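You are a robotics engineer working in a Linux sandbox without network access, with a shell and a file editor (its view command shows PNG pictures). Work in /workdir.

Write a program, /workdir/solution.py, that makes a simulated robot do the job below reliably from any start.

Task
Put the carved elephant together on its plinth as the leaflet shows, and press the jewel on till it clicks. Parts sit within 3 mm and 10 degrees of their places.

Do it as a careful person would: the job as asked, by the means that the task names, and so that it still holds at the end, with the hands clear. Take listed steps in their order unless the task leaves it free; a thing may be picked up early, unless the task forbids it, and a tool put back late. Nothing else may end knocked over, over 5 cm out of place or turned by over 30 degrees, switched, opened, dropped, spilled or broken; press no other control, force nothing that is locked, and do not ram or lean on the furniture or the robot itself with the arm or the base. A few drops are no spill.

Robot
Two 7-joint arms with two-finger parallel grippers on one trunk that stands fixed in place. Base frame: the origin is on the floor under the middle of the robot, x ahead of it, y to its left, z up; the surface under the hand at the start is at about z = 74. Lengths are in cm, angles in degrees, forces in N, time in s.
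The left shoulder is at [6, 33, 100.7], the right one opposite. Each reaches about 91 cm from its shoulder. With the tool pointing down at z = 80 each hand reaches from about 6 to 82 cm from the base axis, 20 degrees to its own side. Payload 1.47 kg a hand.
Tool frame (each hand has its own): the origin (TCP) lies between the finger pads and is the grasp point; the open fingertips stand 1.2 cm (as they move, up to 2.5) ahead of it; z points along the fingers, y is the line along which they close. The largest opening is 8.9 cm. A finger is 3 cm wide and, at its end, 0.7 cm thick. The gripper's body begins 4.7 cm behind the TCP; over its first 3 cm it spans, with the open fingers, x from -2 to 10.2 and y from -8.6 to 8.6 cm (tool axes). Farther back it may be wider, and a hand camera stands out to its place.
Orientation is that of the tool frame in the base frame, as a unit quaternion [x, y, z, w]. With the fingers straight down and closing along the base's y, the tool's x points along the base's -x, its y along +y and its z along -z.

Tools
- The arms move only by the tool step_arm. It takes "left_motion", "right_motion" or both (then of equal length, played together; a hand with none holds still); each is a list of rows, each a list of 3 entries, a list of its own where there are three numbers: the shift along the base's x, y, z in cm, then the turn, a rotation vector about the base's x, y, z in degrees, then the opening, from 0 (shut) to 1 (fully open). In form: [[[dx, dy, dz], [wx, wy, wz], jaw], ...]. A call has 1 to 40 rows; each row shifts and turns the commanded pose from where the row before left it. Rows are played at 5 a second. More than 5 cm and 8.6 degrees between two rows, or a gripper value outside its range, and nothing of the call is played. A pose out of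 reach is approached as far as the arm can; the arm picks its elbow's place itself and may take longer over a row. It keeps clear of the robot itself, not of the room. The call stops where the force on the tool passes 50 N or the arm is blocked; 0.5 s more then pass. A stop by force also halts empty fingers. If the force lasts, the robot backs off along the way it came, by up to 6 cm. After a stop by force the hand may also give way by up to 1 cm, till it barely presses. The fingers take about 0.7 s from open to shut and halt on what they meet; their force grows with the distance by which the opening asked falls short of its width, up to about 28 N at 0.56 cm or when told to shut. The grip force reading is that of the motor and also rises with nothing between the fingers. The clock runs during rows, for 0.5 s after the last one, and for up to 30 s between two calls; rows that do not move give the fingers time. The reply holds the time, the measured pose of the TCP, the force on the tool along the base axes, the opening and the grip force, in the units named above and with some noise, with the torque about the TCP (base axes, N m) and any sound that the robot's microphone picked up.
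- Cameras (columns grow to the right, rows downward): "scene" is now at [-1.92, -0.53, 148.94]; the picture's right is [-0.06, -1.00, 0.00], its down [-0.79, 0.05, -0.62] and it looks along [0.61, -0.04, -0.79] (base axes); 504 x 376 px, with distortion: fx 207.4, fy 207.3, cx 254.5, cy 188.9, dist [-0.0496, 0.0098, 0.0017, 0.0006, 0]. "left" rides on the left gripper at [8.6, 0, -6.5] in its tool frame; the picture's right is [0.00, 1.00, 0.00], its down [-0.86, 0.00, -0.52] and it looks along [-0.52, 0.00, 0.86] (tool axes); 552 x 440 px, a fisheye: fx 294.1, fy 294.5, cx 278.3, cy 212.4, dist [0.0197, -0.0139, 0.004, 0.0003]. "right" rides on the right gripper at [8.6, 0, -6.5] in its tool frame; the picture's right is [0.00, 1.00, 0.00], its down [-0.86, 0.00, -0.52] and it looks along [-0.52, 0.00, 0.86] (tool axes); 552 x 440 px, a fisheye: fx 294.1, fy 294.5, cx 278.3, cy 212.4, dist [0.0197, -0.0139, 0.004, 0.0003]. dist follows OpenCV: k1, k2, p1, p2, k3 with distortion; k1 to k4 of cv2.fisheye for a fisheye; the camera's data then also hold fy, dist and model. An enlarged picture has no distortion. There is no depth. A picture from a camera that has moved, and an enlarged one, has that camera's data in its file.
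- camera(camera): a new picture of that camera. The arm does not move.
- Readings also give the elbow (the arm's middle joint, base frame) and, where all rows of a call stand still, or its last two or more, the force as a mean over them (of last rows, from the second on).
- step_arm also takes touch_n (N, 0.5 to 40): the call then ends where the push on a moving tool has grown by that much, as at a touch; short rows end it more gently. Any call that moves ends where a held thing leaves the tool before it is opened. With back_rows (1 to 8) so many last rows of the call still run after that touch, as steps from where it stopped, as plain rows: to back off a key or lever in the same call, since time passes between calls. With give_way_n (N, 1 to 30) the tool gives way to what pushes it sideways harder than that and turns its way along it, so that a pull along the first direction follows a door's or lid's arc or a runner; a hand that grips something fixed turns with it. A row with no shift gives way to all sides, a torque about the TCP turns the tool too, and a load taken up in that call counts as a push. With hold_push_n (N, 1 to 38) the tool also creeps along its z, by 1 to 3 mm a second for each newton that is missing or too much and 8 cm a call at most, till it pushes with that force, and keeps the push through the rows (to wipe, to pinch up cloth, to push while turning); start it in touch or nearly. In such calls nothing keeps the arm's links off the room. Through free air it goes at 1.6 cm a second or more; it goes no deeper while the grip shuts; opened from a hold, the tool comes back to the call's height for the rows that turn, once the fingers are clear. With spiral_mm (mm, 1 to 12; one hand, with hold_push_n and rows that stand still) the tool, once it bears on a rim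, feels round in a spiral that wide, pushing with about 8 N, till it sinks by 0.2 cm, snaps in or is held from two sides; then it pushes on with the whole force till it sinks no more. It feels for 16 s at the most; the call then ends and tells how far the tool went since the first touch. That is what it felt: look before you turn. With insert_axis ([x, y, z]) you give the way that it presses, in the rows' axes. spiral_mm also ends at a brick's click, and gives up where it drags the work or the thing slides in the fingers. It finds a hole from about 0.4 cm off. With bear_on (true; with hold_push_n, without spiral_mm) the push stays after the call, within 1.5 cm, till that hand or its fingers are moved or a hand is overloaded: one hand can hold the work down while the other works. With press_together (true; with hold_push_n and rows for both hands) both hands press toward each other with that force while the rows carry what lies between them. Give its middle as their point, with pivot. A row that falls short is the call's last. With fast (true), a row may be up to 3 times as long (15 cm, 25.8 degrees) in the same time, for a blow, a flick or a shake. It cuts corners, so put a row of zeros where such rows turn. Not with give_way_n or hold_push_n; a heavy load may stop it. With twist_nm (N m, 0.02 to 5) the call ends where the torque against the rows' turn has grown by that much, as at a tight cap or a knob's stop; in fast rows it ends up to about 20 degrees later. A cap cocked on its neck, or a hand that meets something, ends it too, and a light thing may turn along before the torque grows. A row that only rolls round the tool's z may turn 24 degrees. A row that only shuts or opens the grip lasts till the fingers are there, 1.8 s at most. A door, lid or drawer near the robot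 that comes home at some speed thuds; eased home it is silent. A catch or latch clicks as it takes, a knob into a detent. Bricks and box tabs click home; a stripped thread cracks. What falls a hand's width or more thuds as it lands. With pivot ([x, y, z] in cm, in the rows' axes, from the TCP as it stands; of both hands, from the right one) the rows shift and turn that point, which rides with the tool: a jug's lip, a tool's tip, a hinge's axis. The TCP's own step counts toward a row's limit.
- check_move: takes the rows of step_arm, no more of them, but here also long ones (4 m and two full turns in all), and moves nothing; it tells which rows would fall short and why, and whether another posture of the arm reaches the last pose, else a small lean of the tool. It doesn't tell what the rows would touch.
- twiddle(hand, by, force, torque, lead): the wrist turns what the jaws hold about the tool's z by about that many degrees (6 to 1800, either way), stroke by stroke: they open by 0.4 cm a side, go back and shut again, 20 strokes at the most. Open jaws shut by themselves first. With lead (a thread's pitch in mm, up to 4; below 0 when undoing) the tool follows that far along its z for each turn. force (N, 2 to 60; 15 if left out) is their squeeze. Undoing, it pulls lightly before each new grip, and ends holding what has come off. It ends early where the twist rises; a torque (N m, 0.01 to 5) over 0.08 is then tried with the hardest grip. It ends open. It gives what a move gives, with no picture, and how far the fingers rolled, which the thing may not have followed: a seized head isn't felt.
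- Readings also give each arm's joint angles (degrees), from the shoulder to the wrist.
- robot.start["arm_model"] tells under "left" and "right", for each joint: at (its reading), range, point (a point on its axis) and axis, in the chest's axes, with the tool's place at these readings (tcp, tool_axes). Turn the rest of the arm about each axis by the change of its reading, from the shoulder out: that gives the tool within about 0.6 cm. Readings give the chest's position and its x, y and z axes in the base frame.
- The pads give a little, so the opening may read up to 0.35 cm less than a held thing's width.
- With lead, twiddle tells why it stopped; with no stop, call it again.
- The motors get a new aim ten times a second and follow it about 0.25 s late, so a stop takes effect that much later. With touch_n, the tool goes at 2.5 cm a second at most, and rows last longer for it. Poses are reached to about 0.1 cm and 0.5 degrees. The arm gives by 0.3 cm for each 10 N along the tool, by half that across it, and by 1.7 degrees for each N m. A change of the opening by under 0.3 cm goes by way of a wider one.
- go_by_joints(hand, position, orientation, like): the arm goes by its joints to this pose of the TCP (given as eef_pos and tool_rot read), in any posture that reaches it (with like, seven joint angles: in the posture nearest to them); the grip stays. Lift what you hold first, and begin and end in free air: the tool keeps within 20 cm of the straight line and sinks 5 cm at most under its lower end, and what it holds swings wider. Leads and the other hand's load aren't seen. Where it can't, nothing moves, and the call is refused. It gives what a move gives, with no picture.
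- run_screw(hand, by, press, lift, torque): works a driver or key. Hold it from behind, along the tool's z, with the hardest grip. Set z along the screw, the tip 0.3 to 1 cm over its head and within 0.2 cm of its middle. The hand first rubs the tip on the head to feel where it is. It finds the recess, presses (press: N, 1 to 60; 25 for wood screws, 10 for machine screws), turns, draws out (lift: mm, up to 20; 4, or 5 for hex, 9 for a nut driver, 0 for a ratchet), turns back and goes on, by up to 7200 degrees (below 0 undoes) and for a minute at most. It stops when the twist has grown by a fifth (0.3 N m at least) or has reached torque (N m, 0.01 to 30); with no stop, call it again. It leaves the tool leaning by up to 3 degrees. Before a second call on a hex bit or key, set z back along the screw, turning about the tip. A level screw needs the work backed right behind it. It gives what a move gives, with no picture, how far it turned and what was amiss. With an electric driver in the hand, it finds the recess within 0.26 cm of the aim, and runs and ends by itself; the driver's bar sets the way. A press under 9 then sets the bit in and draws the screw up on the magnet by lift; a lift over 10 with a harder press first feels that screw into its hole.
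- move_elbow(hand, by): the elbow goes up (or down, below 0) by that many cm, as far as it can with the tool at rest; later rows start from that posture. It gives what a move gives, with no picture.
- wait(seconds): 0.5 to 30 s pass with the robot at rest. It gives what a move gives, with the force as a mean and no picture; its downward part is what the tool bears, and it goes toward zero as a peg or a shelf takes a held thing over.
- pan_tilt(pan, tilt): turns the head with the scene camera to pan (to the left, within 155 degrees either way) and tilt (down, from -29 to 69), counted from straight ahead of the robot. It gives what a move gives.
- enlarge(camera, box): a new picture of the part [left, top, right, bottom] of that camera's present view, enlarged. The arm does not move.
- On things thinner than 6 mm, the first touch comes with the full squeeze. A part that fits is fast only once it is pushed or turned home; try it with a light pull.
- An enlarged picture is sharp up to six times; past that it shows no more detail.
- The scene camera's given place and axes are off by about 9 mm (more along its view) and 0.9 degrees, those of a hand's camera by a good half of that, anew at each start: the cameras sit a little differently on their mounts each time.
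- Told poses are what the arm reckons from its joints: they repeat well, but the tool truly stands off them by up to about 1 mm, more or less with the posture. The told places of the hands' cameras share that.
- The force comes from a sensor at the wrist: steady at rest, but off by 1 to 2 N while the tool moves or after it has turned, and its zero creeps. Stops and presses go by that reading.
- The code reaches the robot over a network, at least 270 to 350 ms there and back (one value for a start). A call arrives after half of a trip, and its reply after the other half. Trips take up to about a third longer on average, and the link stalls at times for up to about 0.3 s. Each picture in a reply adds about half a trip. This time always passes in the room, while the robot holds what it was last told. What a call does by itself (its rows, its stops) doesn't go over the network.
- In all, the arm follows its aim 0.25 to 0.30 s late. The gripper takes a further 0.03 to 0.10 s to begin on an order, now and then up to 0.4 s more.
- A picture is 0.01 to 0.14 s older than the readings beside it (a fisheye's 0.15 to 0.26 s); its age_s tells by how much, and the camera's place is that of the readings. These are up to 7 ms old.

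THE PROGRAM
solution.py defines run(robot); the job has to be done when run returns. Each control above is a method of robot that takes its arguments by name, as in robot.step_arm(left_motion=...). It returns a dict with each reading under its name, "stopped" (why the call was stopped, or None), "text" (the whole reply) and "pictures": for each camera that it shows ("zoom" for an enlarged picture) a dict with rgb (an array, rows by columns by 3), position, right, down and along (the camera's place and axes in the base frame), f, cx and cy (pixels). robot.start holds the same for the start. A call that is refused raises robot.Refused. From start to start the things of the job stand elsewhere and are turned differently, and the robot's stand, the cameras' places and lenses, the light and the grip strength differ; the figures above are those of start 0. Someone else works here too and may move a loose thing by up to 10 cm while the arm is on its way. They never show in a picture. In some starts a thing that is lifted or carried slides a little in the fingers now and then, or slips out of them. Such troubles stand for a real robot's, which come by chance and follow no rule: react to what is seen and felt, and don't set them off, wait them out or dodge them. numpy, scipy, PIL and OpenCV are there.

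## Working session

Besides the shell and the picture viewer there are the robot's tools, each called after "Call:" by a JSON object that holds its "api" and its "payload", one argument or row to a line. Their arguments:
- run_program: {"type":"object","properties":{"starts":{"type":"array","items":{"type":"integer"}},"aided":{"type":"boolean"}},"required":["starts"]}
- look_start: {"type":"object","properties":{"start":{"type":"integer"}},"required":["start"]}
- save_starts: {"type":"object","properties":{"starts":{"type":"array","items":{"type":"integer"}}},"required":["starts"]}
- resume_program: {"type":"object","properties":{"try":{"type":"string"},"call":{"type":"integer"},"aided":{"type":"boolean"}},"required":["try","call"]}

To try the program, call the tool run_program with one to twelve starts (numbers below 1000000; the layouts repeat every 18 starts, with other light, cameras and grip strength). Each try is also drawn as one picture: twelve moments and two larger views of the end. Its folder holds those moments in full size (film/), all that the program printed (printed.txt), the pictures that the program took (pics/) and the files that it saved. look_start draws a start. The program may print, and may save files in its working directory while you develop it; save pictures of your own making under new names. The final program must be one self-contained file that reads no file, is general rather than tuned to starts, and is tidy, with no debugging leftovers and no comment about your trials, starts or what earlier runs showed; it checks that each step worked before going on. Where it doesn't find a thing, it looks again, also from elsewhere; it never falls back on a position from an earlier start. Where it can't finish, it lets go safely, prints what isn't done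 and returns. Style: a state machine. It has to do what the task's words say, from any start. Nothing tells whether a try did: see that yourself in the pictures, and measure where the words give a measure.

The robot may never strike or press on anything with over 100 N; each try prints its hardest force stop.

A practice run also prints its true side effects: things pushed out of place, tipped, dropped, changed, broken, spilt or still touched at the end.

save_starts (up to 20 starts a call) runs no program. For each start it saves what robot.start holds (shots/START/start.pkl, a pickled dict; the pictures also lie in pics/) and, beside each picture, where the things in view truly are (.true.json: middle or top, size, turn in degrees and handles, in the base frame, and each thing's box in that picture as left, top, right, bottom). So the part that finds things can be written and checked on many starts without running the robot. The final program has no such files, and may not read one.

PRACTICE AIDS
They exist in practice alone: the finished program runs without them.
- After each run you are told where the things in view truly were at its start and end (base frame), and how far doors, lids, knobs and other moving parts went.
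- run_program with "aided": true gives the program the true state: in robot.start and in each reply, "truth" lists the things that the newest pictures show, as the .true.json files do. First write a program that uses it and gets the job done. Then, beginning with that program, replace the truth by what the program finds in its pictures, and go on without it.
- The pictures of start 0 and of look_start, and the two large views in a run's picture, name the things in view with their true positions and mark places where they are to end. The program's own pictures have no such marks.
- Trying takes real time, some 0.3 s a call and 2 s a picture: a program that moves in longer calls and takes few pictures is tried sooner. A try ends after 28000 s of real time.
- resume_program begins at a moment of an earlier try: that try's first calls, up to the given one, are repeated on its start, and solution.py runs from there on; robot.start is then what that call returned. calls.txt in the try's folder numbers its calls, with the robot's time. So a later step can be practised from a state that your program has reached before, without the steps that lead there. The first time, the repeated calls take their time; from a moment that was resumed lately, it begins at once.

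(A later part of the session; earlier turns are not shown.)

View /workdir/v/a.png

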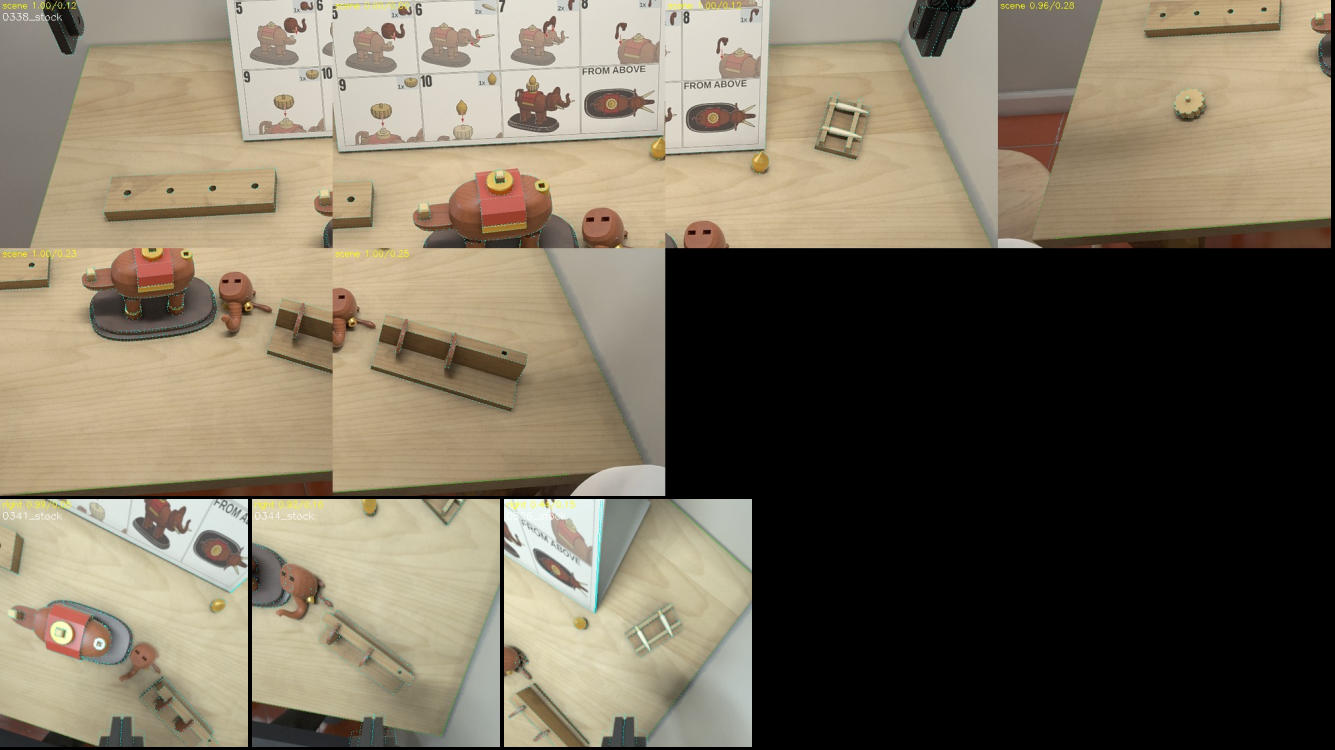

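```bash
cd /workdir; wc -l src/*.py; cat src/80_job.py
```

```text
   246 src/10_math.py
   156 src/20_models.py
    83 src/25_kinds.py
   233 src/30_vision.py
   132 src/35_search.py
   225 src/40_arm.py
   335 src/50_world.py
   115 src/60_rig.py
   308 src/70_eyes.py
   534 src/80_job.py
  2367 total
# ----------------------------------------------------------- state machine

class State(Enum):
    SURVEY = auto()       # find the table and what is on it
    CALIBRATE = auto()    # find how the cameras sit
    CHOOSE = auto()       # take up the leaflet's next step, or first clear away a part that it would hem in
    LOCATE = auto()       # look closely at the part
    PLAN = auto()         # choose hand and grasp
    APPROACH = auto()     # hover over the part and see that it is still there
    PICK = auto()
    ROUTE = auto()        # see how the part is held and whether that will do for its seat
    HAND_OVER = auto()
    SET_DOWN = auto()     # lay the part where it can be gripped better
    CARRY = auto()
    ALIGN = auto()
    INSERT = auto()
    PRESS = auto()        # the jewel, till it clicks
    VERIFY = auto()       # see that the part is home before letting go
    RELEASE = auto()
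    INSPECT = auto()      # see that parts have stayed in their seats
    MEND = auto()         # take hold again of a part that has not
    SEEK = auto()         # look over the table for whatever has moved or is missing
    RECOVER = auto()
    GIVE_UP = auto()
    DONE = auto()


@dataclass(eq=False)
class Step:
    """One seat on the elephant, and the part that is in it."""
    name: str
    kind: Kind
    carrier: "Step"
    local: np.ndarray
    part: Thing = None
    stance: Stance = None
    checked: bool = True
    setbacks: int = 0

    @property
    def seat(self):
        return (self.carrier.part.pose if self.carrier.part else self.carrier.seat) @ self.local

    @property
    def outlet(self):
        return self.seat[:3, 2] * (self.kind.depth + 0.9)

    def nearest_seat(self, part):
        """The seat, turned as the part's symmetry allows to be most like the part's pose."""
        local = inverse(self.seat) @ part.pose
        yaw = heading(swing(local[:3, 2], Z) @ local)
        return self.seat @ turn(Z, yaw if self.kind.period == ROUND else self.kind.period * round(yaw / self.kind.period))

    def slack(self, looseness):
        play = looseness * np.array([0.03, 0.03, 0.03, 0.7, 0.7, 0.01 if self.kind.period == ROUND else 1.2])
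        return Slack(self.part, play, inverse(self.carrier.part.pose) @ self.nearest_seat(self.part))

    def error(self, part):
        """How far a part is beside its seat, above it, and turned from it."""
        six = twist(inverse(self.nearest_seat(part)) @ part.pose)
        return length(six[:2]), six[2], length(six[3:])


def leaflet_steps(plinth, shoulder):
    """The steps in the leaflet's order; the legs farthest from a shoulder go in first."""
    mirror = np.diag([1, -1, 1, 1])
    base = Step("plinth", PLINTH, None, np.eye(4), plinth)
    holes = sorted(LEG_HOLES, key=lambda hole: -length(apply(plinth.pose, hole) - shoulder))
    legs = [Step(f"leg {k + 1}", LEG, base, shift(*hole + PLINTH_TOP * Z)) for k, hole in enumerate(holes)]
    body = Step("body", BODY, base, shift(0, 0, PLINTH_TOP + LEG_TOP))
    saddle = Step("saddle", SADDLE, body, shift(0, 0, BACK_TOP))
    head = Step("head", HEAD, body, shift(*NECK))
    cup = Step("cup", CUP, body, shift(0, 0, BACK_TOP + SADDLE_TOP))
    return [base, *legs, body, saddle, head,
            Step("left tusk", TUSK, head, TUSK_SOCKET),
            Step("right tusk", TUSK, head, mirror @ TUSK_SOCKET @ mirror),
            Step("left ear", EAR, head, shift(*EAR_SLOT)),
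            Step("right ear", EAR, head, mirror @ shift(*EAR_SLOT) @ mirror @ turn(Z, 180)),
            Step("tail", TAIL, body, shift(*RUMP)),
            cup, Step("jewel", JEWEL, cup, shift(0, 0, CUP_TOP))]


SLIDES = sorted(grid((0, -1, 1), [0], (0, 1, -1), [0], range(-60, 61, 20), [0]), key=lambda six: length(six / (1, 1, 1, 1, 20, 1)))


def held_slack(part, looseness):
    """A held part can slide and swivel between the pads."""
    deviations = looseness * np.array([0.3, 0.1, 0.3, 2.5, 6, 2.5])
    return Slack(part, deviations, frame=inverse(part.local) @ shift(0, 0, 1.5))


def has_slid(part, grasp):
    """Whether a part is held otherwise than was planned."""
    slide = twist(part.local @ grasp)
    return length(slide[:3]) > 0.5 or length(slide[3:]) > 8


class Job:
    PATIENCE = 12

    def __init__(self, robot):
        self.rig = Rig(robot)
        self.world, self.eyes = self.rig.world, Eyes(self.rig)
        self.steps, self.step = [], Step("survey", TABLE, None, np.eye(4))
        self.part = self.hand = self.study = self.stance = self.grasp = None
        self.exits, self.stances, self.troubles, self.accessible = [], {}, Counter(), set()
        self.state = State.SURVEY

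    def run(self):
        while self.state is not State.DONE:
            try:
                self.state = getattr(self, self.state.name.lower())()
            except Setback as setback:
                print(f"{self.step.name}: {setback}")
                self.step.setbacks += 1
                self.troubles[self.part] += 1
                self.state = State.RECOVER if self.step.setbacks < self.PATIENCE else State.GIVE_UP

    # What the states share.

    def built(self):
        return [step.part for step in self.steps if step.part]

    def waiting(self):
        return [step for step in self.steps if not step.part]

    def loose(self, kind):
        """The parts of a kind that lie about, in the order in which they are tried."""
        return sorted((thing for thing in self.world.of(kind) if thing not in self.built()),
                      key=lambda thing: (self.troubles[thing], thing is not self.part, thing.centre[0]))

    def wanted(self):
        """The kind of part that is needed next, if none is at hand."""
        return next((step.kind for step in self.waiting()[:1] if not self.loose(step.kind)), None)

    def is_due(self):
        return self.step is self.waiting()[0]

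    def world_at(self, step):
        """The world with the elephant built up to a step."""
        earlier = itertools.takewhile(lambda other: other is not step, self.steps)
        coming = [Thing(other.kind, other.seat) for other in earlier if not other.part]
        return replace(self.world, things=self.world.things + coming)

    def effort(self, world, part):
        """The cost of the easiest way to pick a part up."""
        tables = [taking_stances(world, hand, part, part.pose) for hand in self.rig.hands]
        return min([table.stance(row).cost for table in tables for row in cheapest([table])], default=np.inf)

    def hemmed_in(self):
        """The steps and their parts that will be much harder to get at when they are due than they are now."""
        for step in self.waiting():
            for part in self.loose(step.kind):
                if part not in self.accessible and self.troubles[part] < 3:
                    near = length(part.centre - self.steps[0].part.centre) < 24
                    effort = self.effort(self.world_at(step), part) if near else 0
                    if effort < 5:
                        self.accessible.add(part)
                    elif effort > self.effort(self.world, part) + 2:
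                        yield step, part

    def free_hands(self):
        return [hand for hand in self.rig.hands if not hand.load]

    def doubt_the_work(self):
        for step in self.steps[1:]:
            step.checked = not step.part

    def built_slacks(self):
        """The plinth may have been nudged, and every joint has a little play."""
        return [resting_slack(self.steps[0].part, 0.4, 3)] + [step.slack(1) for step in self.steps[1:] if step.part]

    def study_load(self, looseness):
        part = self.part
        return Study(self.eyes, part, [held_slack(part, looseness)], part.centre, part.shape.radius + 2)

    def study_seat(self, radius, helper=None):
        """Sees how the part in the fingers stands to its seat.  It takes a helper's view to tell a slide."""
        part, carrier = self.part, self.step.carrier.part
        point = (self.step.seat[:3, 3] + part.centre) / 2
        study = Study(self.eyes, part, [held_slack(part, 1 if helper else 0.15)] + self.built_slacks(), point,
                      radius + 0.5 * part.shape.radius, carrier)
        study.pursue(self.cameras(), helper, 0.05, 0.1 * radius + 0.2)
        if helper:
            study.cast_about(SLIDES)
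        if study.refutes(carrier):
            self.doubt_the_work()
            raise Setback(f"the {carrier.kind.name} is not where it was")
        if study.refutes(part) and (helper or study.support(part)[0] < 0.3):
            raise Setback("the part is not clearly seen in the fingers")

    def withdraw(self):
        while self.exits:
            hand, pose = self.exits[-1]
            if not hand.other.load:
                self.rig.park(hand.other)
            self.exits.pop()
            self.rig.glide(hand, pose, first=0.2)

    def cameras(self):
        return [self.eyes.head] + [hand.camera for hand in self.rig.hands]

    def seat_stances(self, hand, grasps):
        step = self.step
        return Stances(self.world_at(step), hand, self.part, grasps, step.seat @ step.kind.spins, step.outlet)

    def leaves(self, hand):
        if hand not in self.stances:
            self.stances[hand] = self.seat_stances(hand, grasps_of(self.part.kind))
        return self.stances[hand]

    def hands_by_nearness(self, point):
        return sorted(self.rig.hands, key=lambda hand: (bool(hand.load), length(hand.arm.shoulder - point)))

    def hover(self, hand, pose, posture):
        postures, change = hand.arm.follow(pose[None], posture)
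        if np.isinf(change[0]):
            raise Setback("the place is out of reach")
        self.rig.park(hand.other)
        self.rig.travel(hand, postures[0])

    def reach_in(self, hand, goal):
        """Takes the open fingers round the part, feeling for anything in their way."""
        if length(apply(inverse(goal), hand.tool.pose[:3, 3]) + Stances.BACK_OFF * Z) > 1.5:
            raise Setback("the part is not where it was")
        self.exits = [(hand, hand.tool.pose)]
        self.rig.sweep(hand, goal @ shift(0, 0, -4.5))
        if self.rig.glide(hand, goal, last=0.08, touch_n=3.5)["stopped"]:
            if length(hand.tool.pose[:3, 3] - goal[:3, 3]) > 0.4:
                raise Setback("the fingers met something on their way to the part")
            self.rig.glide(hand, hand.tool.pose @ shift(0, 0, -0.05))

    def leave(self, hand):
        """Opens the fingers and draws them back."""
        away = hand.tool.pose @ shift(0, 0, -Stances.BACK_OFF)
        self.exits = [(hand, away)]
        self.rig.let_go(hand)
        self.rig.sweep(hand, away, first=0.3)
        self.exits = []

    def lay(self, stance, rest):
        """Lowers the load till it touches the table, and leaves it there."""
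        hand, above = stance.hand, shifted(stance.tool, (2 + Stances.LIFT) * Z)
        self.hover(hand, above, stance.posture)
        self.exits = [(hand, above)]
        self.rig.glide(hand, shifted(stance.tool, -0.3 * Z), last=0.05, touch_n=3)
        self.rig.glide(hand, shifted(hand.tool.pose, 0.1 * Z))
        hand.unload().put(rest, self.world.table)
        self.leave(hand)

    def in_line(self, offset):
        """The tool's pose that holds the part in line with its seat, at an offset."""
        return shifted(self.step.nearest_seat(self.part), offset) @ inverse(self.part.local)

    # The states.

    def survey(self):
        for hand in self.rig.hands:
            self.rig.follow(hand, [REST_POSTURE])
        views = self.eyes.find_table(pan=(-5, -12, 2)[self.step.setbacks % 3])
        self.eyes.take_stock(views, thorough=False)
        if self.eyes.missing():
            self.eyes.take_stock(views, thorough=True)
        if not self.world.of(PLINTH):
            raise Setback("the plinth is not in sight")
        return State.CALIBRATE

    def calibrate(self):
        self.eyes.calibrate()
        plinth = self.world.of(PLINTH)[0]
        if plinth.pose[:2, 0] @ plinth.centre[:2] > 0:  # facing the robot, the elephant has its tusks within reach
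            plinth.local = plinth.local @ turn(Z, 180)
        self.steps = leaflet_steps(plinth, self.rig.hands[0].arm.shoulder)
        return State.CHOOSE

    def choose(self):
        if not self.waiting():
            print("The elephant is together and the jewel has clicked.")
            return State.DONE
        if self.hand and self.hand.load:
            return State.ROUTE
        self.step, self.stances = self.waiting()[0], {}
        if self.wanted():
            raise Setback("the part is not in sight")
        self.part = self.loose(self.step.kind)[0]
        if self.step.kind is not LEG:
            self.step, self.part = next(self.hemmed_in(), (self.step, self.part))
        return State.LOCATE

    def locate(self):
        part = self.part
        slacks = [resting_slack(thing) for thing in (part, part.parent) if thing is not self.world.table]
        self.study = Study(self.eyes, part, slacks, part.centre, part.shape.radius + 2)
        self.study.pursue(self.cameras(), self.hands_by_nearness(part.centre)[0], 0.16, 0.8)
        if self.study.support(part)[0] < 0.5:
            part.put(part.pose)
            raise Setback("the part is not where it was")
        return State.PLAN

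    def plan(self):
        hands = self.hands_by_nearness(self.part.centre)
        takes = {hand: taking_stances(self.world, hand, self.part, self.part.pose) for hand in hands}
        plans = []
        for hand in hands:
            if self.is_due() and all(cost > 4.5 for cost, _ in plans):
                plans += direct_plans(takes[hand], self.leaves(hand))
        if all(cost > 7 for cost, _ in plans):
            for hand in hands:
                givings = assortment(takes[hand], 12)
                plans += [(take.cost + 20, take) for take in givings]
                if givings and self.part.kind.passable and self.is_due():
                    pair = handover_pair(self.part.kind, givings, assortment(self.leaves(hand.other), 30))
                    plans += [(pair[0] + 1, pair[1])] if pair else []
        if not plans:
            raise Setback("neither hand can get at the part")
        self.stance = min(plans, key=by_score)[1]
        self.hand, self.grasp = self.stance.hand, inverse(self.part.pose) @ self.stance.tool
        return State.APPROACH

    def approach(self):
        hand, part, study = self.hand, self.part, self.study
        self.rig.set_fingers(hand, self.stance.opening)
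        self.hover(hand, self.stance.tool @ shift(0, 0, -Stances.BACK_OFF), self.stance.posture)
        earlier = len(study.views)
        for camera in (hand.camera, self.eyes.head):
            if len(study.views) == earlier:
                study.look(camera)
        study.fit(0.5)
        score, share = support(study.views[earlier:], part, self.world.scene())
        if share > 0 and score < 0.45:
            part.put(part.pose)
            raise Setback("the part is not where it was")
        return State.PICK

    def pick(self):
        hand, goal, table = self.hand, self.part.pose @ self.grasp, self.world.table.pose[2, 3]
        if self.part.centre[2] < table + 0.8:  # round a thin part the fingers go right down to the table
            gap = lowest(carried(goal, gripper_balls([hand.opening])[0])) - table
            goal = shifted(goal, -min(gap + 0.05, 0.4) * Z)
        self.reach_in(hand, goal)
        self.rig.seize(hand, self.part, self.stance.width)
        above = shifted(hand.tool.pose, (2 + Stances.LIFT) * Z)
        self.exits = [(hand, above)]
        self.rig.sweep(hand, above, first=0.2)
        self.exits = []
        return State.ROUTE

    def route(self):
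        hand, part = self.hand, self.part
        glance = self.study_load(0.15).pursue([hand.camera, self.eyes.head], None, 0, 0.3)
        if glance.support(part)[0] < 0.65 or self.step.setbacks > 1:
            self.study_load(1).pursue(self.cameras(), hand.other, 0.09, 0.7).cast_about(SLIDES)
        if not self.is_due():
            return State.SET_DOWN
        table = self.seat_stances(hand, present_grasp(hand))
        if len(cheapest([table])):
            self.stance = table.stance(0)
            return State.CARRY
        held = Stance(hand, part.pose, inverse(part.local), hand.width, hand.posture, 0)
        pair = part.kind.passable and handover_pair(part.kind, [held], assortment(self.leaves(hand.other), 30))
        if not pair:
            return State.SET_DOWN
        self.grasp, self.stance = pair[2:]
        return State.HAND_OVER

    def hand_over(self):
        giver, taker, part = self.hand, self.hand.other, self.part
        self.rig.park(taker)
        self.rig.set_fingers(taker, self.stance.opening)
        for hand, posture in zip((giver, taker), meeting(self.world, giver, self.grasp)):
            self.rig.travel(hand, posture)
        planned = part.local
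        study = self.study_load(1).pursue(self.cameras(), None, 0, 0.6)
        if study.refutes(part) or has_slid(part, inverse(planned)):
            raise Setback("the part has shifted in the fingers")
        self.reach_in(taker, part.pose @ self.grasp)
        self.rig.seize(taker, part, self.stance.width)
        self.hand, giver.load = taker, None
        self.leave(giver)
        return State.ROUTE

    def set_down(self):
        options, world = [], self.world_at(self.step)
        for stance, rest in itertools.islice(resting_stances(world, self.hand), 12):
            costs = [cost for hand in self.rig.hands
                     for cost, _ in direct_plans(taking_stances(world, hand, self.part, rest), self.leaves(hand))]
            options.append((stance.cost + min(costs, default=30), stance, rest))
            if min(options, key=by_score)[0] < 6 + len(options):
                break
        if not options:
            raise Setback("there is no place to set the part down")
        self.lay(*min(options, key=by_score)[1:])
        self.step.setbacks += 1
        return State.CHOOSE if self.step.setbacks < self.PATIENCE else State.GIVE_UP

    def carry(self):
        hand, step = self.hand, self.step
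        self.hover(hand, shifted(self.stance.tool, step.outlet + Stances.LIFT * Z), self.stance.posture)
        self.study_seat(6)
        if has_slid(self.part, self.stance.grasp):
            raise Setback("the part has shifted in the fingers")
        self.exits = [(hand, hand.tool.pose)]
        goal = self.in_line(step.outlet)
        self.rig.sweep(hand, goal, last=0.3, touch_n=4)
        self.exits.append((hand, goal))
        return State.ALIGN

    def align(self):
        hand, step = self.hand, self.step
        for _ in range(4):
            self.study_seat(3, hand.other)
            if has_slid(self.part, self.stance.grasp):
                raise Setback("the part has shifted in the fingers")
            aside, _, turned = step.error(self.part)
            if aside < 0.2 and turned < 2.5:
                return State.INSERT
            self.rig.sweep(hand, self.in_line(step.outlet), last=0.3)
        raise Setback("the part does not come into line with its seat")

    def insert(self):
        hand, step = self.hand, self.step
        axis = step.seat[:3, 2]
        self.rig.clicked = False
        self.rig.glide(hand, self.in_line((step.kind.depth + 0.25) * axis), 0.2, 0.2)
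        self.rig.glide(hand, self.in_line(-0.08 * axis), 0.08, 0.08, touch_n=4)
        proud = step.error(self.part)[1]
        if step.kind is JEWEL and proud < 0.6:
            return State.PRESS
        if proud < 0.25:
            return State.VERIFY
        if step.kind is CUP:
            self.part.local = self.part.local @ turn(Z, PETAL)
            raise Setback("its square hole is not in line with the peg; turning it on by a petal")
        raise Setback(f"the part stopped {proud:.1f} cm short of its seat")

    def press(self):
        for force in (8, 15, 22, 30):
            if not self.rig.clicked:
                self.rig.glide(self.hand, shifted(self.hand.tool.pose, -0.04 * force * Z), 0.04, 0.04, touch_n=force)
                self.rig.glide(self.hand, self.in_line(0.03 * Z), 0.1, 0.1)
        if not self.rig.clicked:
            raise Setback("the jewel did not click")
        return State.RELEASE

    def verify(self):
        self.study_seat(3)
        aside, proud, turned = self.step.error(self.part)
        if aside > 0.25 or proud > 0.25 or turned > 7:
            raise Setback("the part is not seen in its seat")
        return State.RELEASE

    def release(self):
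        hand, step = self.hand, self.step
        self.rig.park(hand.other)
        step.stance = replace(self.stance, grasp=inverse(self.part.local))
        step.part, step.checked = hand.unload(step.carrier.part), False
        self.leave(hand)
        if not self.waiting():
            self.doubt_the_work()
        return State.INSPECT

    def inspect(self):
        step = next((step for step in reversed(self.steps) if not step.checked), None)
        if step is None:
            return State.SEEK
        part, step.checked = step.part, True
        slacks = [step.slack(6)] + [slack for slack in self.built_slacks() if slack.thing is not part]
        study = Study(self.eyes, part, slacks, part.centre, part.shape.radius + 2.5, step.carrier.part)
        helper = self.hand.other if self.hand.load else self.hand
        for tolerance in (0.12, 0):
            study.pursue([helper.camera, self.eyes.head] if tolerance else [], helper, tolerance, 0.6)
            aside, proud, turned = step.error(part)
            if not study.refutes(part) and np.hypot(aside, proud) < 0.25 and turned < 8.5:
                return State.INSPECT
        print(f"{step.name}: it is not in its seat")
        step.setbacks += 1
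        if study.refutes(part):
            for other in self.steps[::-1]:
                if other.part and other.part.rides_on(part):
                    other.part.put(other.part.pose)
                    other.part, other.checked = None, True
        elif not self.hand.load:
            self.step, self.part, self.stances = step, part, {}
            return State.MEND
        return State.INSPECT

    def mend(self):
        step = self.step
        self.hand, self.stance, step.checked = step.stance.hand, step.stance, False
        tool = self.part.pose @ self.stance.grasp
        gripper = carried(tool, gripper_balls([self.stance.opening]))
        if step.setbacks >= self.PATIENCE or self.world.clearance(gripper, [self.part])[0] < 0:
            return State.GIVE_UP
        self.rig.set_fingers(self.hand, self.stance.opening)
        self.hover(self.hand, tool @ shift(0, 0, -Stances.BACK_OFF), self.stance.posture)
        self.reach_in(self.hand, tool)
        self.rig.seize(self.hand, self.part, self.stance.width)
        step.part = None
        self.exits = [(self.hand, shifted(tool, step.outlet + up * Z)) for up in (Stances.LIFT, 0)]
        self.rig.glide(self.hand, self.in_line(-0.15 * step.seat[:3, 2]), 0.08, 0.08, touch_n=6)
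        return State.PRESS if step.kind is JEWEL else State.VERIFY

    def seek(self):
        self.rig.park(*self.free_hands())
        if not all(step.checked for step in self.steps):
            self.rig.park(self.hand)
        views = self.eyes.tiles(self.world.table)
        changed = self.eyes.review(views)
        if changed or self.wanted():
            self.eyes.take_stock(views, thorough=True)
        if self.wanted():
            self.eyes.scout(self.free_hands(), self.wanted(), (self.part or self.steps[0].part).centre)
        return State.CHOOSE if all(step.checked for step in self.steps) else State.INSPECT

    def recover(self):
        self.withdraw()
        return State.SEEK if self.steps else State.SURVEY

    def give_up(self):
        with suppress(Setback):
            self.withdraw()
        with suppress(Setback, StopIteration):
            if self.hand and self.hand.load:
                self.lay(*next(resting_stances(self.world, self.hand)))
        with suppress(Setback):
            if self.world.table:
                self.rig.park(*self.free_hands())
        undone = [step.name for step in self.steps if not (step.part and step.checked)]
        print("Not done:", ", ".join(undone) if self.steps else "everything")
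        return State.DONE


def run(robot):
    Job(robot).run()
```

```bash
cd /workdir; ls src; cat src/50_world.py
```

```text
10_math.py
20_models.py
25_kinds.py
30_vision.py
35_search.py
40_arm.py
50_world.py
60_rig.py
70_eyes.py
80_job.py
# ---------------------------------------------------------------- planning

WALL_GAP = 2.0
TRUNK_RADIUS = 19.0
LEAFLET_ROOM = Shape(("paper", np.vstack([box((-1.0, 18), (-22, 22), [0]), box((12.5, 15), (-22, 22), [28])])))
NARROW, FAR = 0.8, 3.0


class Setback(Exception):
    """A step did not work."""


@dataclass
class World:
    """What is known of the table, the things on it and the robot.  Walls stand behind it and to its right."""
    hands: list
    table: Thing
    things: list

    def known(self, *without):
        return [self.table] + [thing for thing in self.things if thing not in without]

    def scene(self):
        return self.known() + [finger for hand in self.hands for finger in hand.fingers]

    def of(self, kind):
        return [thing for thing in self.things if thing.kind is kind]

    def clearance(self, moving, without=(), reach=FAR):
        """The least gap between each set of balls and the room; beyond the reach it is not worked out."""
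        flat = moving.reshape(-1, 4)
        points, radii = flat[:, :3], flat[:, 3]
        x, y, z = apply(inverse(self.table.pose), points).T
        gaps = np.minimum.reduce([z + 0.1, TABLE_HALF[0] + WALL_GAP - x, TABLE_HALF[1] + WALL_GAP + y]) - radii
        low, high = points.min(0, initial=np.inf), points.max(0, initial=-np.inf)
        for thing in self.known(*without)[1:]:
            shape, pose = LEAFLET_ROOM if thing.kind is LEAFLET else thing.shape, thing.pose
            centre = apply(pose, shape.centre)
            if box_distance(centre, low, high) < shape.radius + reach + 6:
                near = np.flatnonzero(length(points - centre) - radii < shape.radius + reach)
                distance = shape.distance(apply(inverse(pose), points[near]), radii[near] + reach)
                gaps[near] = np.minimum(gaps[near], distance - radii[near])
        return np.minimum(gaps.reshape(moving.shape[:-1]).min(-1), reach)

    def arm_clearance(self, hand, postures, others, links_only=False):
        """The least gap, in each posture, between an arm with its load and itself, the room or the other balls."""
        tips, palm, links = np.split(hand.balls(postures), [-hand.bulk, -len(hand.arm.links)], axis=1)
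        gripper = palm if links_only else np.concatenate([tips[:, ::6], palm], 1)
        outer = np.concatenate([gripper, links[:, hand.arm.links >= 5]], 1)
        exposed = [links[:, hand.arm.links > 2]] + ([] if links_only else [tips, palm])
        return np.minimum.reduce([self.clearance(np.concatenate(exposed, 1), [hand.load, hand.other.load]),
                                  (length(outer[..., :2]) - outer[..., 3]).min(1) - TRUNK_RADIUS,
                                  ball_gaps(gripper, links[:, hand.arm.links < 5]),
                                  ball_gaps(np.concatenate([gripper, links], 1), others) - 1.5])

    def postures(self, hand, tools, others, haste=0.0):
        """For each tool pose the best posture in which the links are clear, and its cost."""
        options, costs = hand.arm.solve(tools)
        costs = costs + haste * np.abs(options - hand.posture).max(-1)
        postures, result = np.zeros((len(tools), 7)), np.full(len(tools), np.inf)
        order = np.argsort(costs, 1)
        for rank in (0, 1, 2, 3, 4, 6, 8, 11, 15):
            rows = np.flatnonzero(np.isinf(result) & np.isfinite(costs[np.arange(len(tools)), order[:, rank]]))
            tried = postures[rows] = options[rows, order[rows, rank]]
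            gaps = self.arm_clearance(hand, tried, others, links_only=True)
            result[rows] = np.where(gaps > 1.2, costs[rows, order[rows, rank]] + 0.3 * (FAR - gaps), np.inf)
        return postures, result

    def way(self, hand, goal, margin=2.5):
        """Postures that lead to the goal through free air, or None.  Near its ends the margin may be less.

        A hand that is at work is given more room, so that the way back stays open when it has moved a little.
        """
        ends = np.array([hand.posture, goal])
        others = hand.other.balls() + (0, 0, 0, margin - NARROW if hand.other.load else 0)
        end_tools, end_gaps = hand.arm.forward(ends)[0], self.arm_clearance(hand, ends, others)

        def roomy(postures):
            places = hand.arm.forward(postures)[0][:, :3, 3]
            needed = np.minimum(end_gaps, 1.5) - 0.2 + 0.06 * margin * length(places[:, None] - end_tools[:, :3, 3])
            return self.arm_clearance(hand, postures, others) >= np.minimum(needed.min(1), margin)

        def passable(first, last):
            if any(length(refused - [first, last]).max() < 10 for refused in hand.arm.refused):
                return False
            postures = np.linspace(first, last, 3 + int(length((last - first) * hand.arm.LEVERS) / 1.5))
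            places = hand.arm.forward(postures)[0][:, :3, 3]
            straight = np.linspace(places[0], places[-1], len(places))
            return (length(places - straight).max() < 17 and places[:, 2].min() > straight[:, 2].min() - 3
                    and roomy(postures[2::5]).all() and roomy(postures[1:-1]).all())

        if end_gaps[1] < 0.2:
            return None
        if passable(*ends):
            return [goal]
        inward = unit((hand.arm.shoulder * (1, 0.5, 1) - end_tools[:, :3, 3]) * (1, 1, 0))
        raised = [hand.arm.follow(shifted(end_tools, up * Z + back * inward), ends)[0]
                  for up, back in ((6, 0), (10, 4), (18, 10))]
        random = np.random.default_rng(len(hand.arm.refused))
        blends = random.dirichlet((0.5, 0.5, 0.5), 100) @ np.vstack([ends, REST_POSTURE])
        blends += random.normal(0, 14, blends.shape)
        stops = np.clip(np.vstack([*raised, *hand.trail[-8:], blends]), *(hand.arm.limits + [[8], [-8]]))
        stops = np.vstack([ends, stops[roomy(stops) & (stops[:, 3] > 35)]])
        weights = length((stops[:, None] - stops) * hand.arm.LEVERS) + 15
        checked = set()
        while len(checked) < 150:
            distances, previous = dijkstra(weights, indices=0, return_predecessors=True)
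            if np.isinf(distances[1]):
                break
            route = [1]
            while route[0]:
                route.insert(0, previous[route[0]])
            for a, b in set(zip(route, route[1:])) - checked:
                checked.add((a, b))
                weights[a, b] = 0.7 * weights[a, b] if passable(stops[a], stops[b]) else np.inf
            if np.isfinite(weights[route[:-1], route[1:]]).all():
                return list(stops[route[1:]])
        return None


@dataclass
class Grasps:
    """Ways to hold a part: the tool's pose in the part's frame, the width, a cost and the number of the grip."""
    tools: np.ndarray
    widths: np.ndarray
    costs: np.ndarray
    grips: np.ndarray


def opening_for(width):
    return np.minimum(width + 0.9, FULL_OPENING)


@cache
def grasps_of(kind):
    rows = []
    for number, (middle, closing, width, cost) in enumerate(kind.grips):
        base = shift(*middle) @ swing(Y, closing)
        turned = np.concatenate([base @ turns(Y, np.arange(0, 360, 15)) @ turn(Z, flip) for flip in (0, 180)])
        for deep, aside in itertools.product((0.25, 0.38, 0.6, 0.9, 1.5, 2.4), (0, -0.6, 0.6, -1.1, 1.1)):
            unsafe = 0.6 / min(deep, 1.5) + 0.6 / (1.6 - abs(aside)) - 0.75 + 20 * max(0, abs(aside) - deep - 0.55)
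            rows += [(tool, width, cost + unsafe, number) for tool in turned @ shift(aside, 0, deep - fingertip(width))]
    tools, widths, costs, grips = map(np.array, zip(*rows))
    fingers = carried(tools, gripper_balls(opening_for(widths))).reshape(-1, 4)
    gaps = (kind.shape.distance(fingers[:, :3], fingers[:, 3] + 0.6) - fingers[:, 3]).reshape(len(tools), -1).min(1)
    costs = costs + 10 * np.maximum(0, 0.4 - gaps)
    return Grasps(*(values[gaps > 0.3] for values in (tools, widths, costs, grips)))


def present_grasp(hand):
    return Grasps(inverse(hand.load.local)[None], np.array([hand.width]), np.zeros(1), np.zeros(1, int))


@dataclass
class Stance:
    """How a hand holds a part where it is taken or left."""
    hand: Hand
    part_pose: np.ndarray
    grasp: np.ndarray
    width: float
    posture: np.ndarray
    cost: float

    @property
    def opening(self):
        return opening_for(self.width)

    @property
    def tool(self):
        return self.part_pose @ self.grasp


class Stances:
    """The stances of one hand for each grasp and each of some poses of a part, examined only when needed.

    The empty hand comes and goes along its fingers.  The part comes and goes along its outlet, and upward beyond.
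    """
    BACK_OFF, LIFT = 7.0, 5.0

    def __init__(self, world, hand, part, grasps, poses, outlet):
        self.world, self.hand, self.part, self.grasps, self.poses, self.outlet = world, hand, part, grasps, poses, outlet
        self.costs = np.array([self.estimate(pose @ grasps.tools) for pose in poses]).T
        self.examined = np.isinf(self.costs)
        self.postures = {}

    def estimate(self, tools):
        rise = tools[:, 2, :3]
        bottom = (tools[:, 2, 3] + rise[:, 2] * fingertip(self.grasps.widths) - 1.05 * np.abs(rise[:, 0])
                  - (opening_for(self.grasps.widths) / 2 + 0.6) * np.abs(rise[:, 1]))
        stretch = self.hand.arm.stretch(tools)
        possible = (rise[:, 2] < 0.1) & (bottom > self.world.table.pose[2, 3] + 0.05) & (stretch < Arm.LONGEST)
        across = np.maximum(0, -10 - tools[:, 1, 3] * np.sign(self.hand.arm.shoulder[1]))
        return np.where(possible, 0.8 * (1 + rise[:, 2]) + 0.2 * (1 - rise[:, 0]) + 0.15 * across, np.inf)

    def examine(self, rows):
        """Works out the true cost of the most promising stance for each of the grasps."""
        columns = self.costs[rows].argmin(1)
        fresh = ~self.examined[rows, columns]
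        rows, columns = rows[fresh], columns[fresh]
        self.examined[rows, columns] = True
        tools = self.poses[columns] @ self.grasps.tools[rows]
        widths = self.grasps.widths[rows]
        gaps = self.world.clearance(carried(tools, gripper_balls(widths)), [self.part], 1)
        grippers = carried(tools, gripper_balls(opening_for(widths)))
        moves = [-back * tools[:, :3, 2] for back in (0, 1.5, 3.5, self.BACK_OFF)]
        moves += [np.tile(self.outlet + up * Z, (len(rows), 1)) for up in (0, self.LIFT / 2, self.LIFT)]
        for move in moves:
            live = np.flatnonzero(gaps > 0.15)
            moved = grippers[live] + np.insert(move[live], 3, 0, axis=1)[:, None]
            gaps[live] = np.minimum(gaps[live], self.world.clearance(moved, [self.part], 1.3) - 0.1 * length(move[live]))
        self.costs[rows, columns] += np.where(gaps > 0.15, 5 * np.maximum(0, 0.5 - gaps), np.inf)

        rows, columns, tools = (values[gaps > 0.15] for values in (rows, columns, tools))
        parked = self.hand.other.balls(REST_POSTURE[None])[0]
        postures, costs = self.world.postures(self.hand, tools, parked)
        for end in (tools @ shift(0, 0, -self.BACK_OFF), shifted(tools, self.outlet + self.LIFT * Z)):
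            live = np.flatnonzero(np.isfinite(costs))
            ends, changes = self.hand.arm.follow(end[live], postures[live])
            free = self.world.arm_clearance(self.hand, ends, parked, links_only=True) > 1
            costs[live] += np.where(free & (changes < 50), 0, np.inf)
        self.costs[rows, columns] += costs
        self.postures.update(zip(zip(rows, columns), postures))

    def proven(self, rows):
        return np.where(self.examined[rows], self.costs[rows], np.inf)

    def stance(self, row):
        column, grasps = self.proven(row).argmin(), self.grasps
        return Stance(self.hand, self.poses[column], grasps.tools[row], grasps.widths[row],
                      self.postures[row, column], self.costs[row, column] + grasps.costs[row])


def taking_stances(world, hand, part, pose):
    return Stances(world, hand, part, grasps_of(part.kind), pose @ part.kind.spins, 2 * Z)


def cheapest(tables, grip=None, count=1):
    """The numbers of so many grasps, of one grip or of any, that do about best in all the tables of stances."""
    rows = np.flatnonzero((tables[0].grasps.grips == grip) | (grip is None))
    own = tables[0].grasps.costs[rows]
    for patience in itertools.count(0.0, 0.15):
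        hoped = own + sum(table.costs[rows].min(1) for table in tables)
        proven = own + sum(table.proven(rows).min(1) for table in tables)
        best = np.argsort(proven)[:count]
        pending = np.flatnonzero((hoped < proven) & (hoped < proven[best[-1]] - patience))
        if not len(pending):
            return rows[best[np.isfinite(proven[best])]]
        batch = rows[pending[np.argsort(hoped[pending])[:200]]]
        for table in tables:
            table.examine(batch)
            batch = batch[np.isfinite(table.costs[batch].min(1))]


def assortment(table, count):
    """The best few stances for each grip."""
    return [table.stance(row) for grip in np.unique(table.grasps.grips) for row in cheapest([table], grip, count)]


def direct_plans(takes, leaves):
    """The cost and the first stance of the best way, if any, to take and leave a part with one grasp."""
    return [(takes.stance(row).cost + leaves.stance(row).cost, takes.stance(row)) for row in cheapest([leaves, takes])]


def handover_pair(kind, givings, takings):
    """The best (cost, giver's stance, taker's grasp, taker's stance) that leave each other room, or None."""
    best = None
    spins = kind.spins[::max(1, len(kind.spins) // 8)]
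    takings = [(stance, spin @ stance.grasp) for stance in takings for spin in spins]
    if not givings or not takings:
        return None
    tools = np.array([grasp for _, grasp in takings])
    opened = gripper_balls([stance.opening for stance, _ in takings])
    costs = np.array([stance.cost for stance, _ in takings])
    for giving in sorted(givings, key=lambda stance: stance.cost):
        totals = giving.cost + costs + 0.5 * (1 + tools[:, :3, 2] @ giving.grasp[:3, 2])
        rows = np.flatnonzero((tools[:, :3, 2] @ giving.grasp[:3, 2] < 0.3) & (totals < (best[0] if best else np.inf)))
        gaps = np.ones(len(rows))
        for giver_back, taker_back in ((0, 0), (0, 2), (2, 0), (0, 5), (5, 0)):
            giver = carried(giving.grasp, gripper_balls([giving.opening])[0] - (0, 0, giver_back, 0))
            gaps = np.minimum(gaps, ball_gaps(carried(tools[rows], opened[rows] - (0, 0, taker_back, 0)), giver))
            rows, gaps = rows[gaps > 0.4], gaps[gaps > 0.4]
        for row, total in zip(rows, totals[rows] + 2 * (1 - gaps)):
            if best is None or total < best[0]:
                best = total, giving, tools[row], takings[row][0]
    return best


def meeting(world, giver, grasp):
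    """The posture in which a hand should offer its load, and the one in which the other hand should wait."""
    taker = giver.other
    poses = np.tile(np.eye(4), (1500, 1, 1))
    poses[:, :3, :3] = Rotation.random(len(poses), random_state=0).as_matrix()
    front = world.table.pose[0, 3] - TABLE_HALF[0]
    poses[:, :3, 3] = np.random.default_rng(0).uniform((front + 10, -25, 88), (front + 22, 20, 104), (len(poses), 3))
    offers, takes = poses @ inverse(giver.load.local), poses @ grasp
    natural = sum((tools[:, :3, 2] * unit(poses[:, :3, 3] - hand.arm.shoulder - 25 * Z)).sum(1)
                  for hand, tools in ((giver, offers), (taker, takes)))
    rows = np.argsort(-natural)[:200]
    offers, takes = offers[rows], takes[rows]
    giving, giver_costs = world.postures(giver, offers, NO_BALLS)
    taking, taker_costs = world.postures(taker, takes, NO_BALLS)
    waiting, change = taker.arm.follow(takes @ shift(0, 0, -Stances.BACK_OFF), taking)
    change += giver.arm.follow(offers @ shift(0, 0, -Stances.BACK_OFF), giving)[1]
    costs = giver_costs + taker_costs + change / 50 + 0.05 * poses[rows, 2, 3]
    for row in np.argsort(costs)[:np.isfinite(costs).sum()]:
        stands = ((giver, giving[row, None]), (taker, np.array([taking[row], waiting[row]])))
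        bulks = [hand.balls(postures)[0, -hand.bulk:] for hand, postures in stands]
        if ball_gaps(*bulks) > 1 and all(world.arm_clearance(*stand, NO_BALLS).min() > 2.5 for stand in stands):
            return giving[row], waiting[row]
    raise Setback("the hands find no place to meet")


def resting_stances(world, hand):
    """Stances for laying a hand's load on open table, each with the pose it will rest in; the handier first."""
    part, table = hand.load, world.table.pose
    spots = apply(table, grid(np.arange(-24, 5, 2), np.arange(-30, 31, 2), [0]))
    skins = np.vstack([apply(thing.pose, thing.shape.skin) for thing in world.known(part)[1:]])
    room = (cdist(spots[:, :2], skins[:, :2]) - 0.3 * (skins[:, 2] - table[2, 3])).min(1)
    merits = np.minimum(room, 7) - 0.12 * length((spots - (50, 0.3 * hand.arm.shoulder[1], 0))[:, :2])
    merits[room < 0.7 * part.shape.radius] = -np.inf
    gripper = carried(inverse(part.local), np.vstack(gripper_balls([hand.width, opening_for(hand.width)])))
    while np.isfinite(merits).any():
        spot = spots[merits.argmax()]
        merits[length(spots - spot) < 7] = -np.inf
        for quarter in (0, 180, 90, 270):
            rests = np.array([shift(*spot) @ part.kind.resting(down, quarter + yaw) @ spin for down in part.kind.rests
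                              for yaw in (0, -30, 30) for spin in part.kind.spins])
            drops = np.maximum(0, spot[2] + 0.15 - lowest(carried(rests, gripper)))
            rests, drops = (values[drops <= min(drops.min() + 0.05, 0.8)] for values in (rests, drops))
            if len(rests):
                options = Stances(world, hand, part, present_grasp(hand), shifted(rests, np.outer(drops, Z)), 2 * Z)
                if len(cheapest([options])):
                    yield options.stance(0), rests[options.proven(0).argmin()]
```

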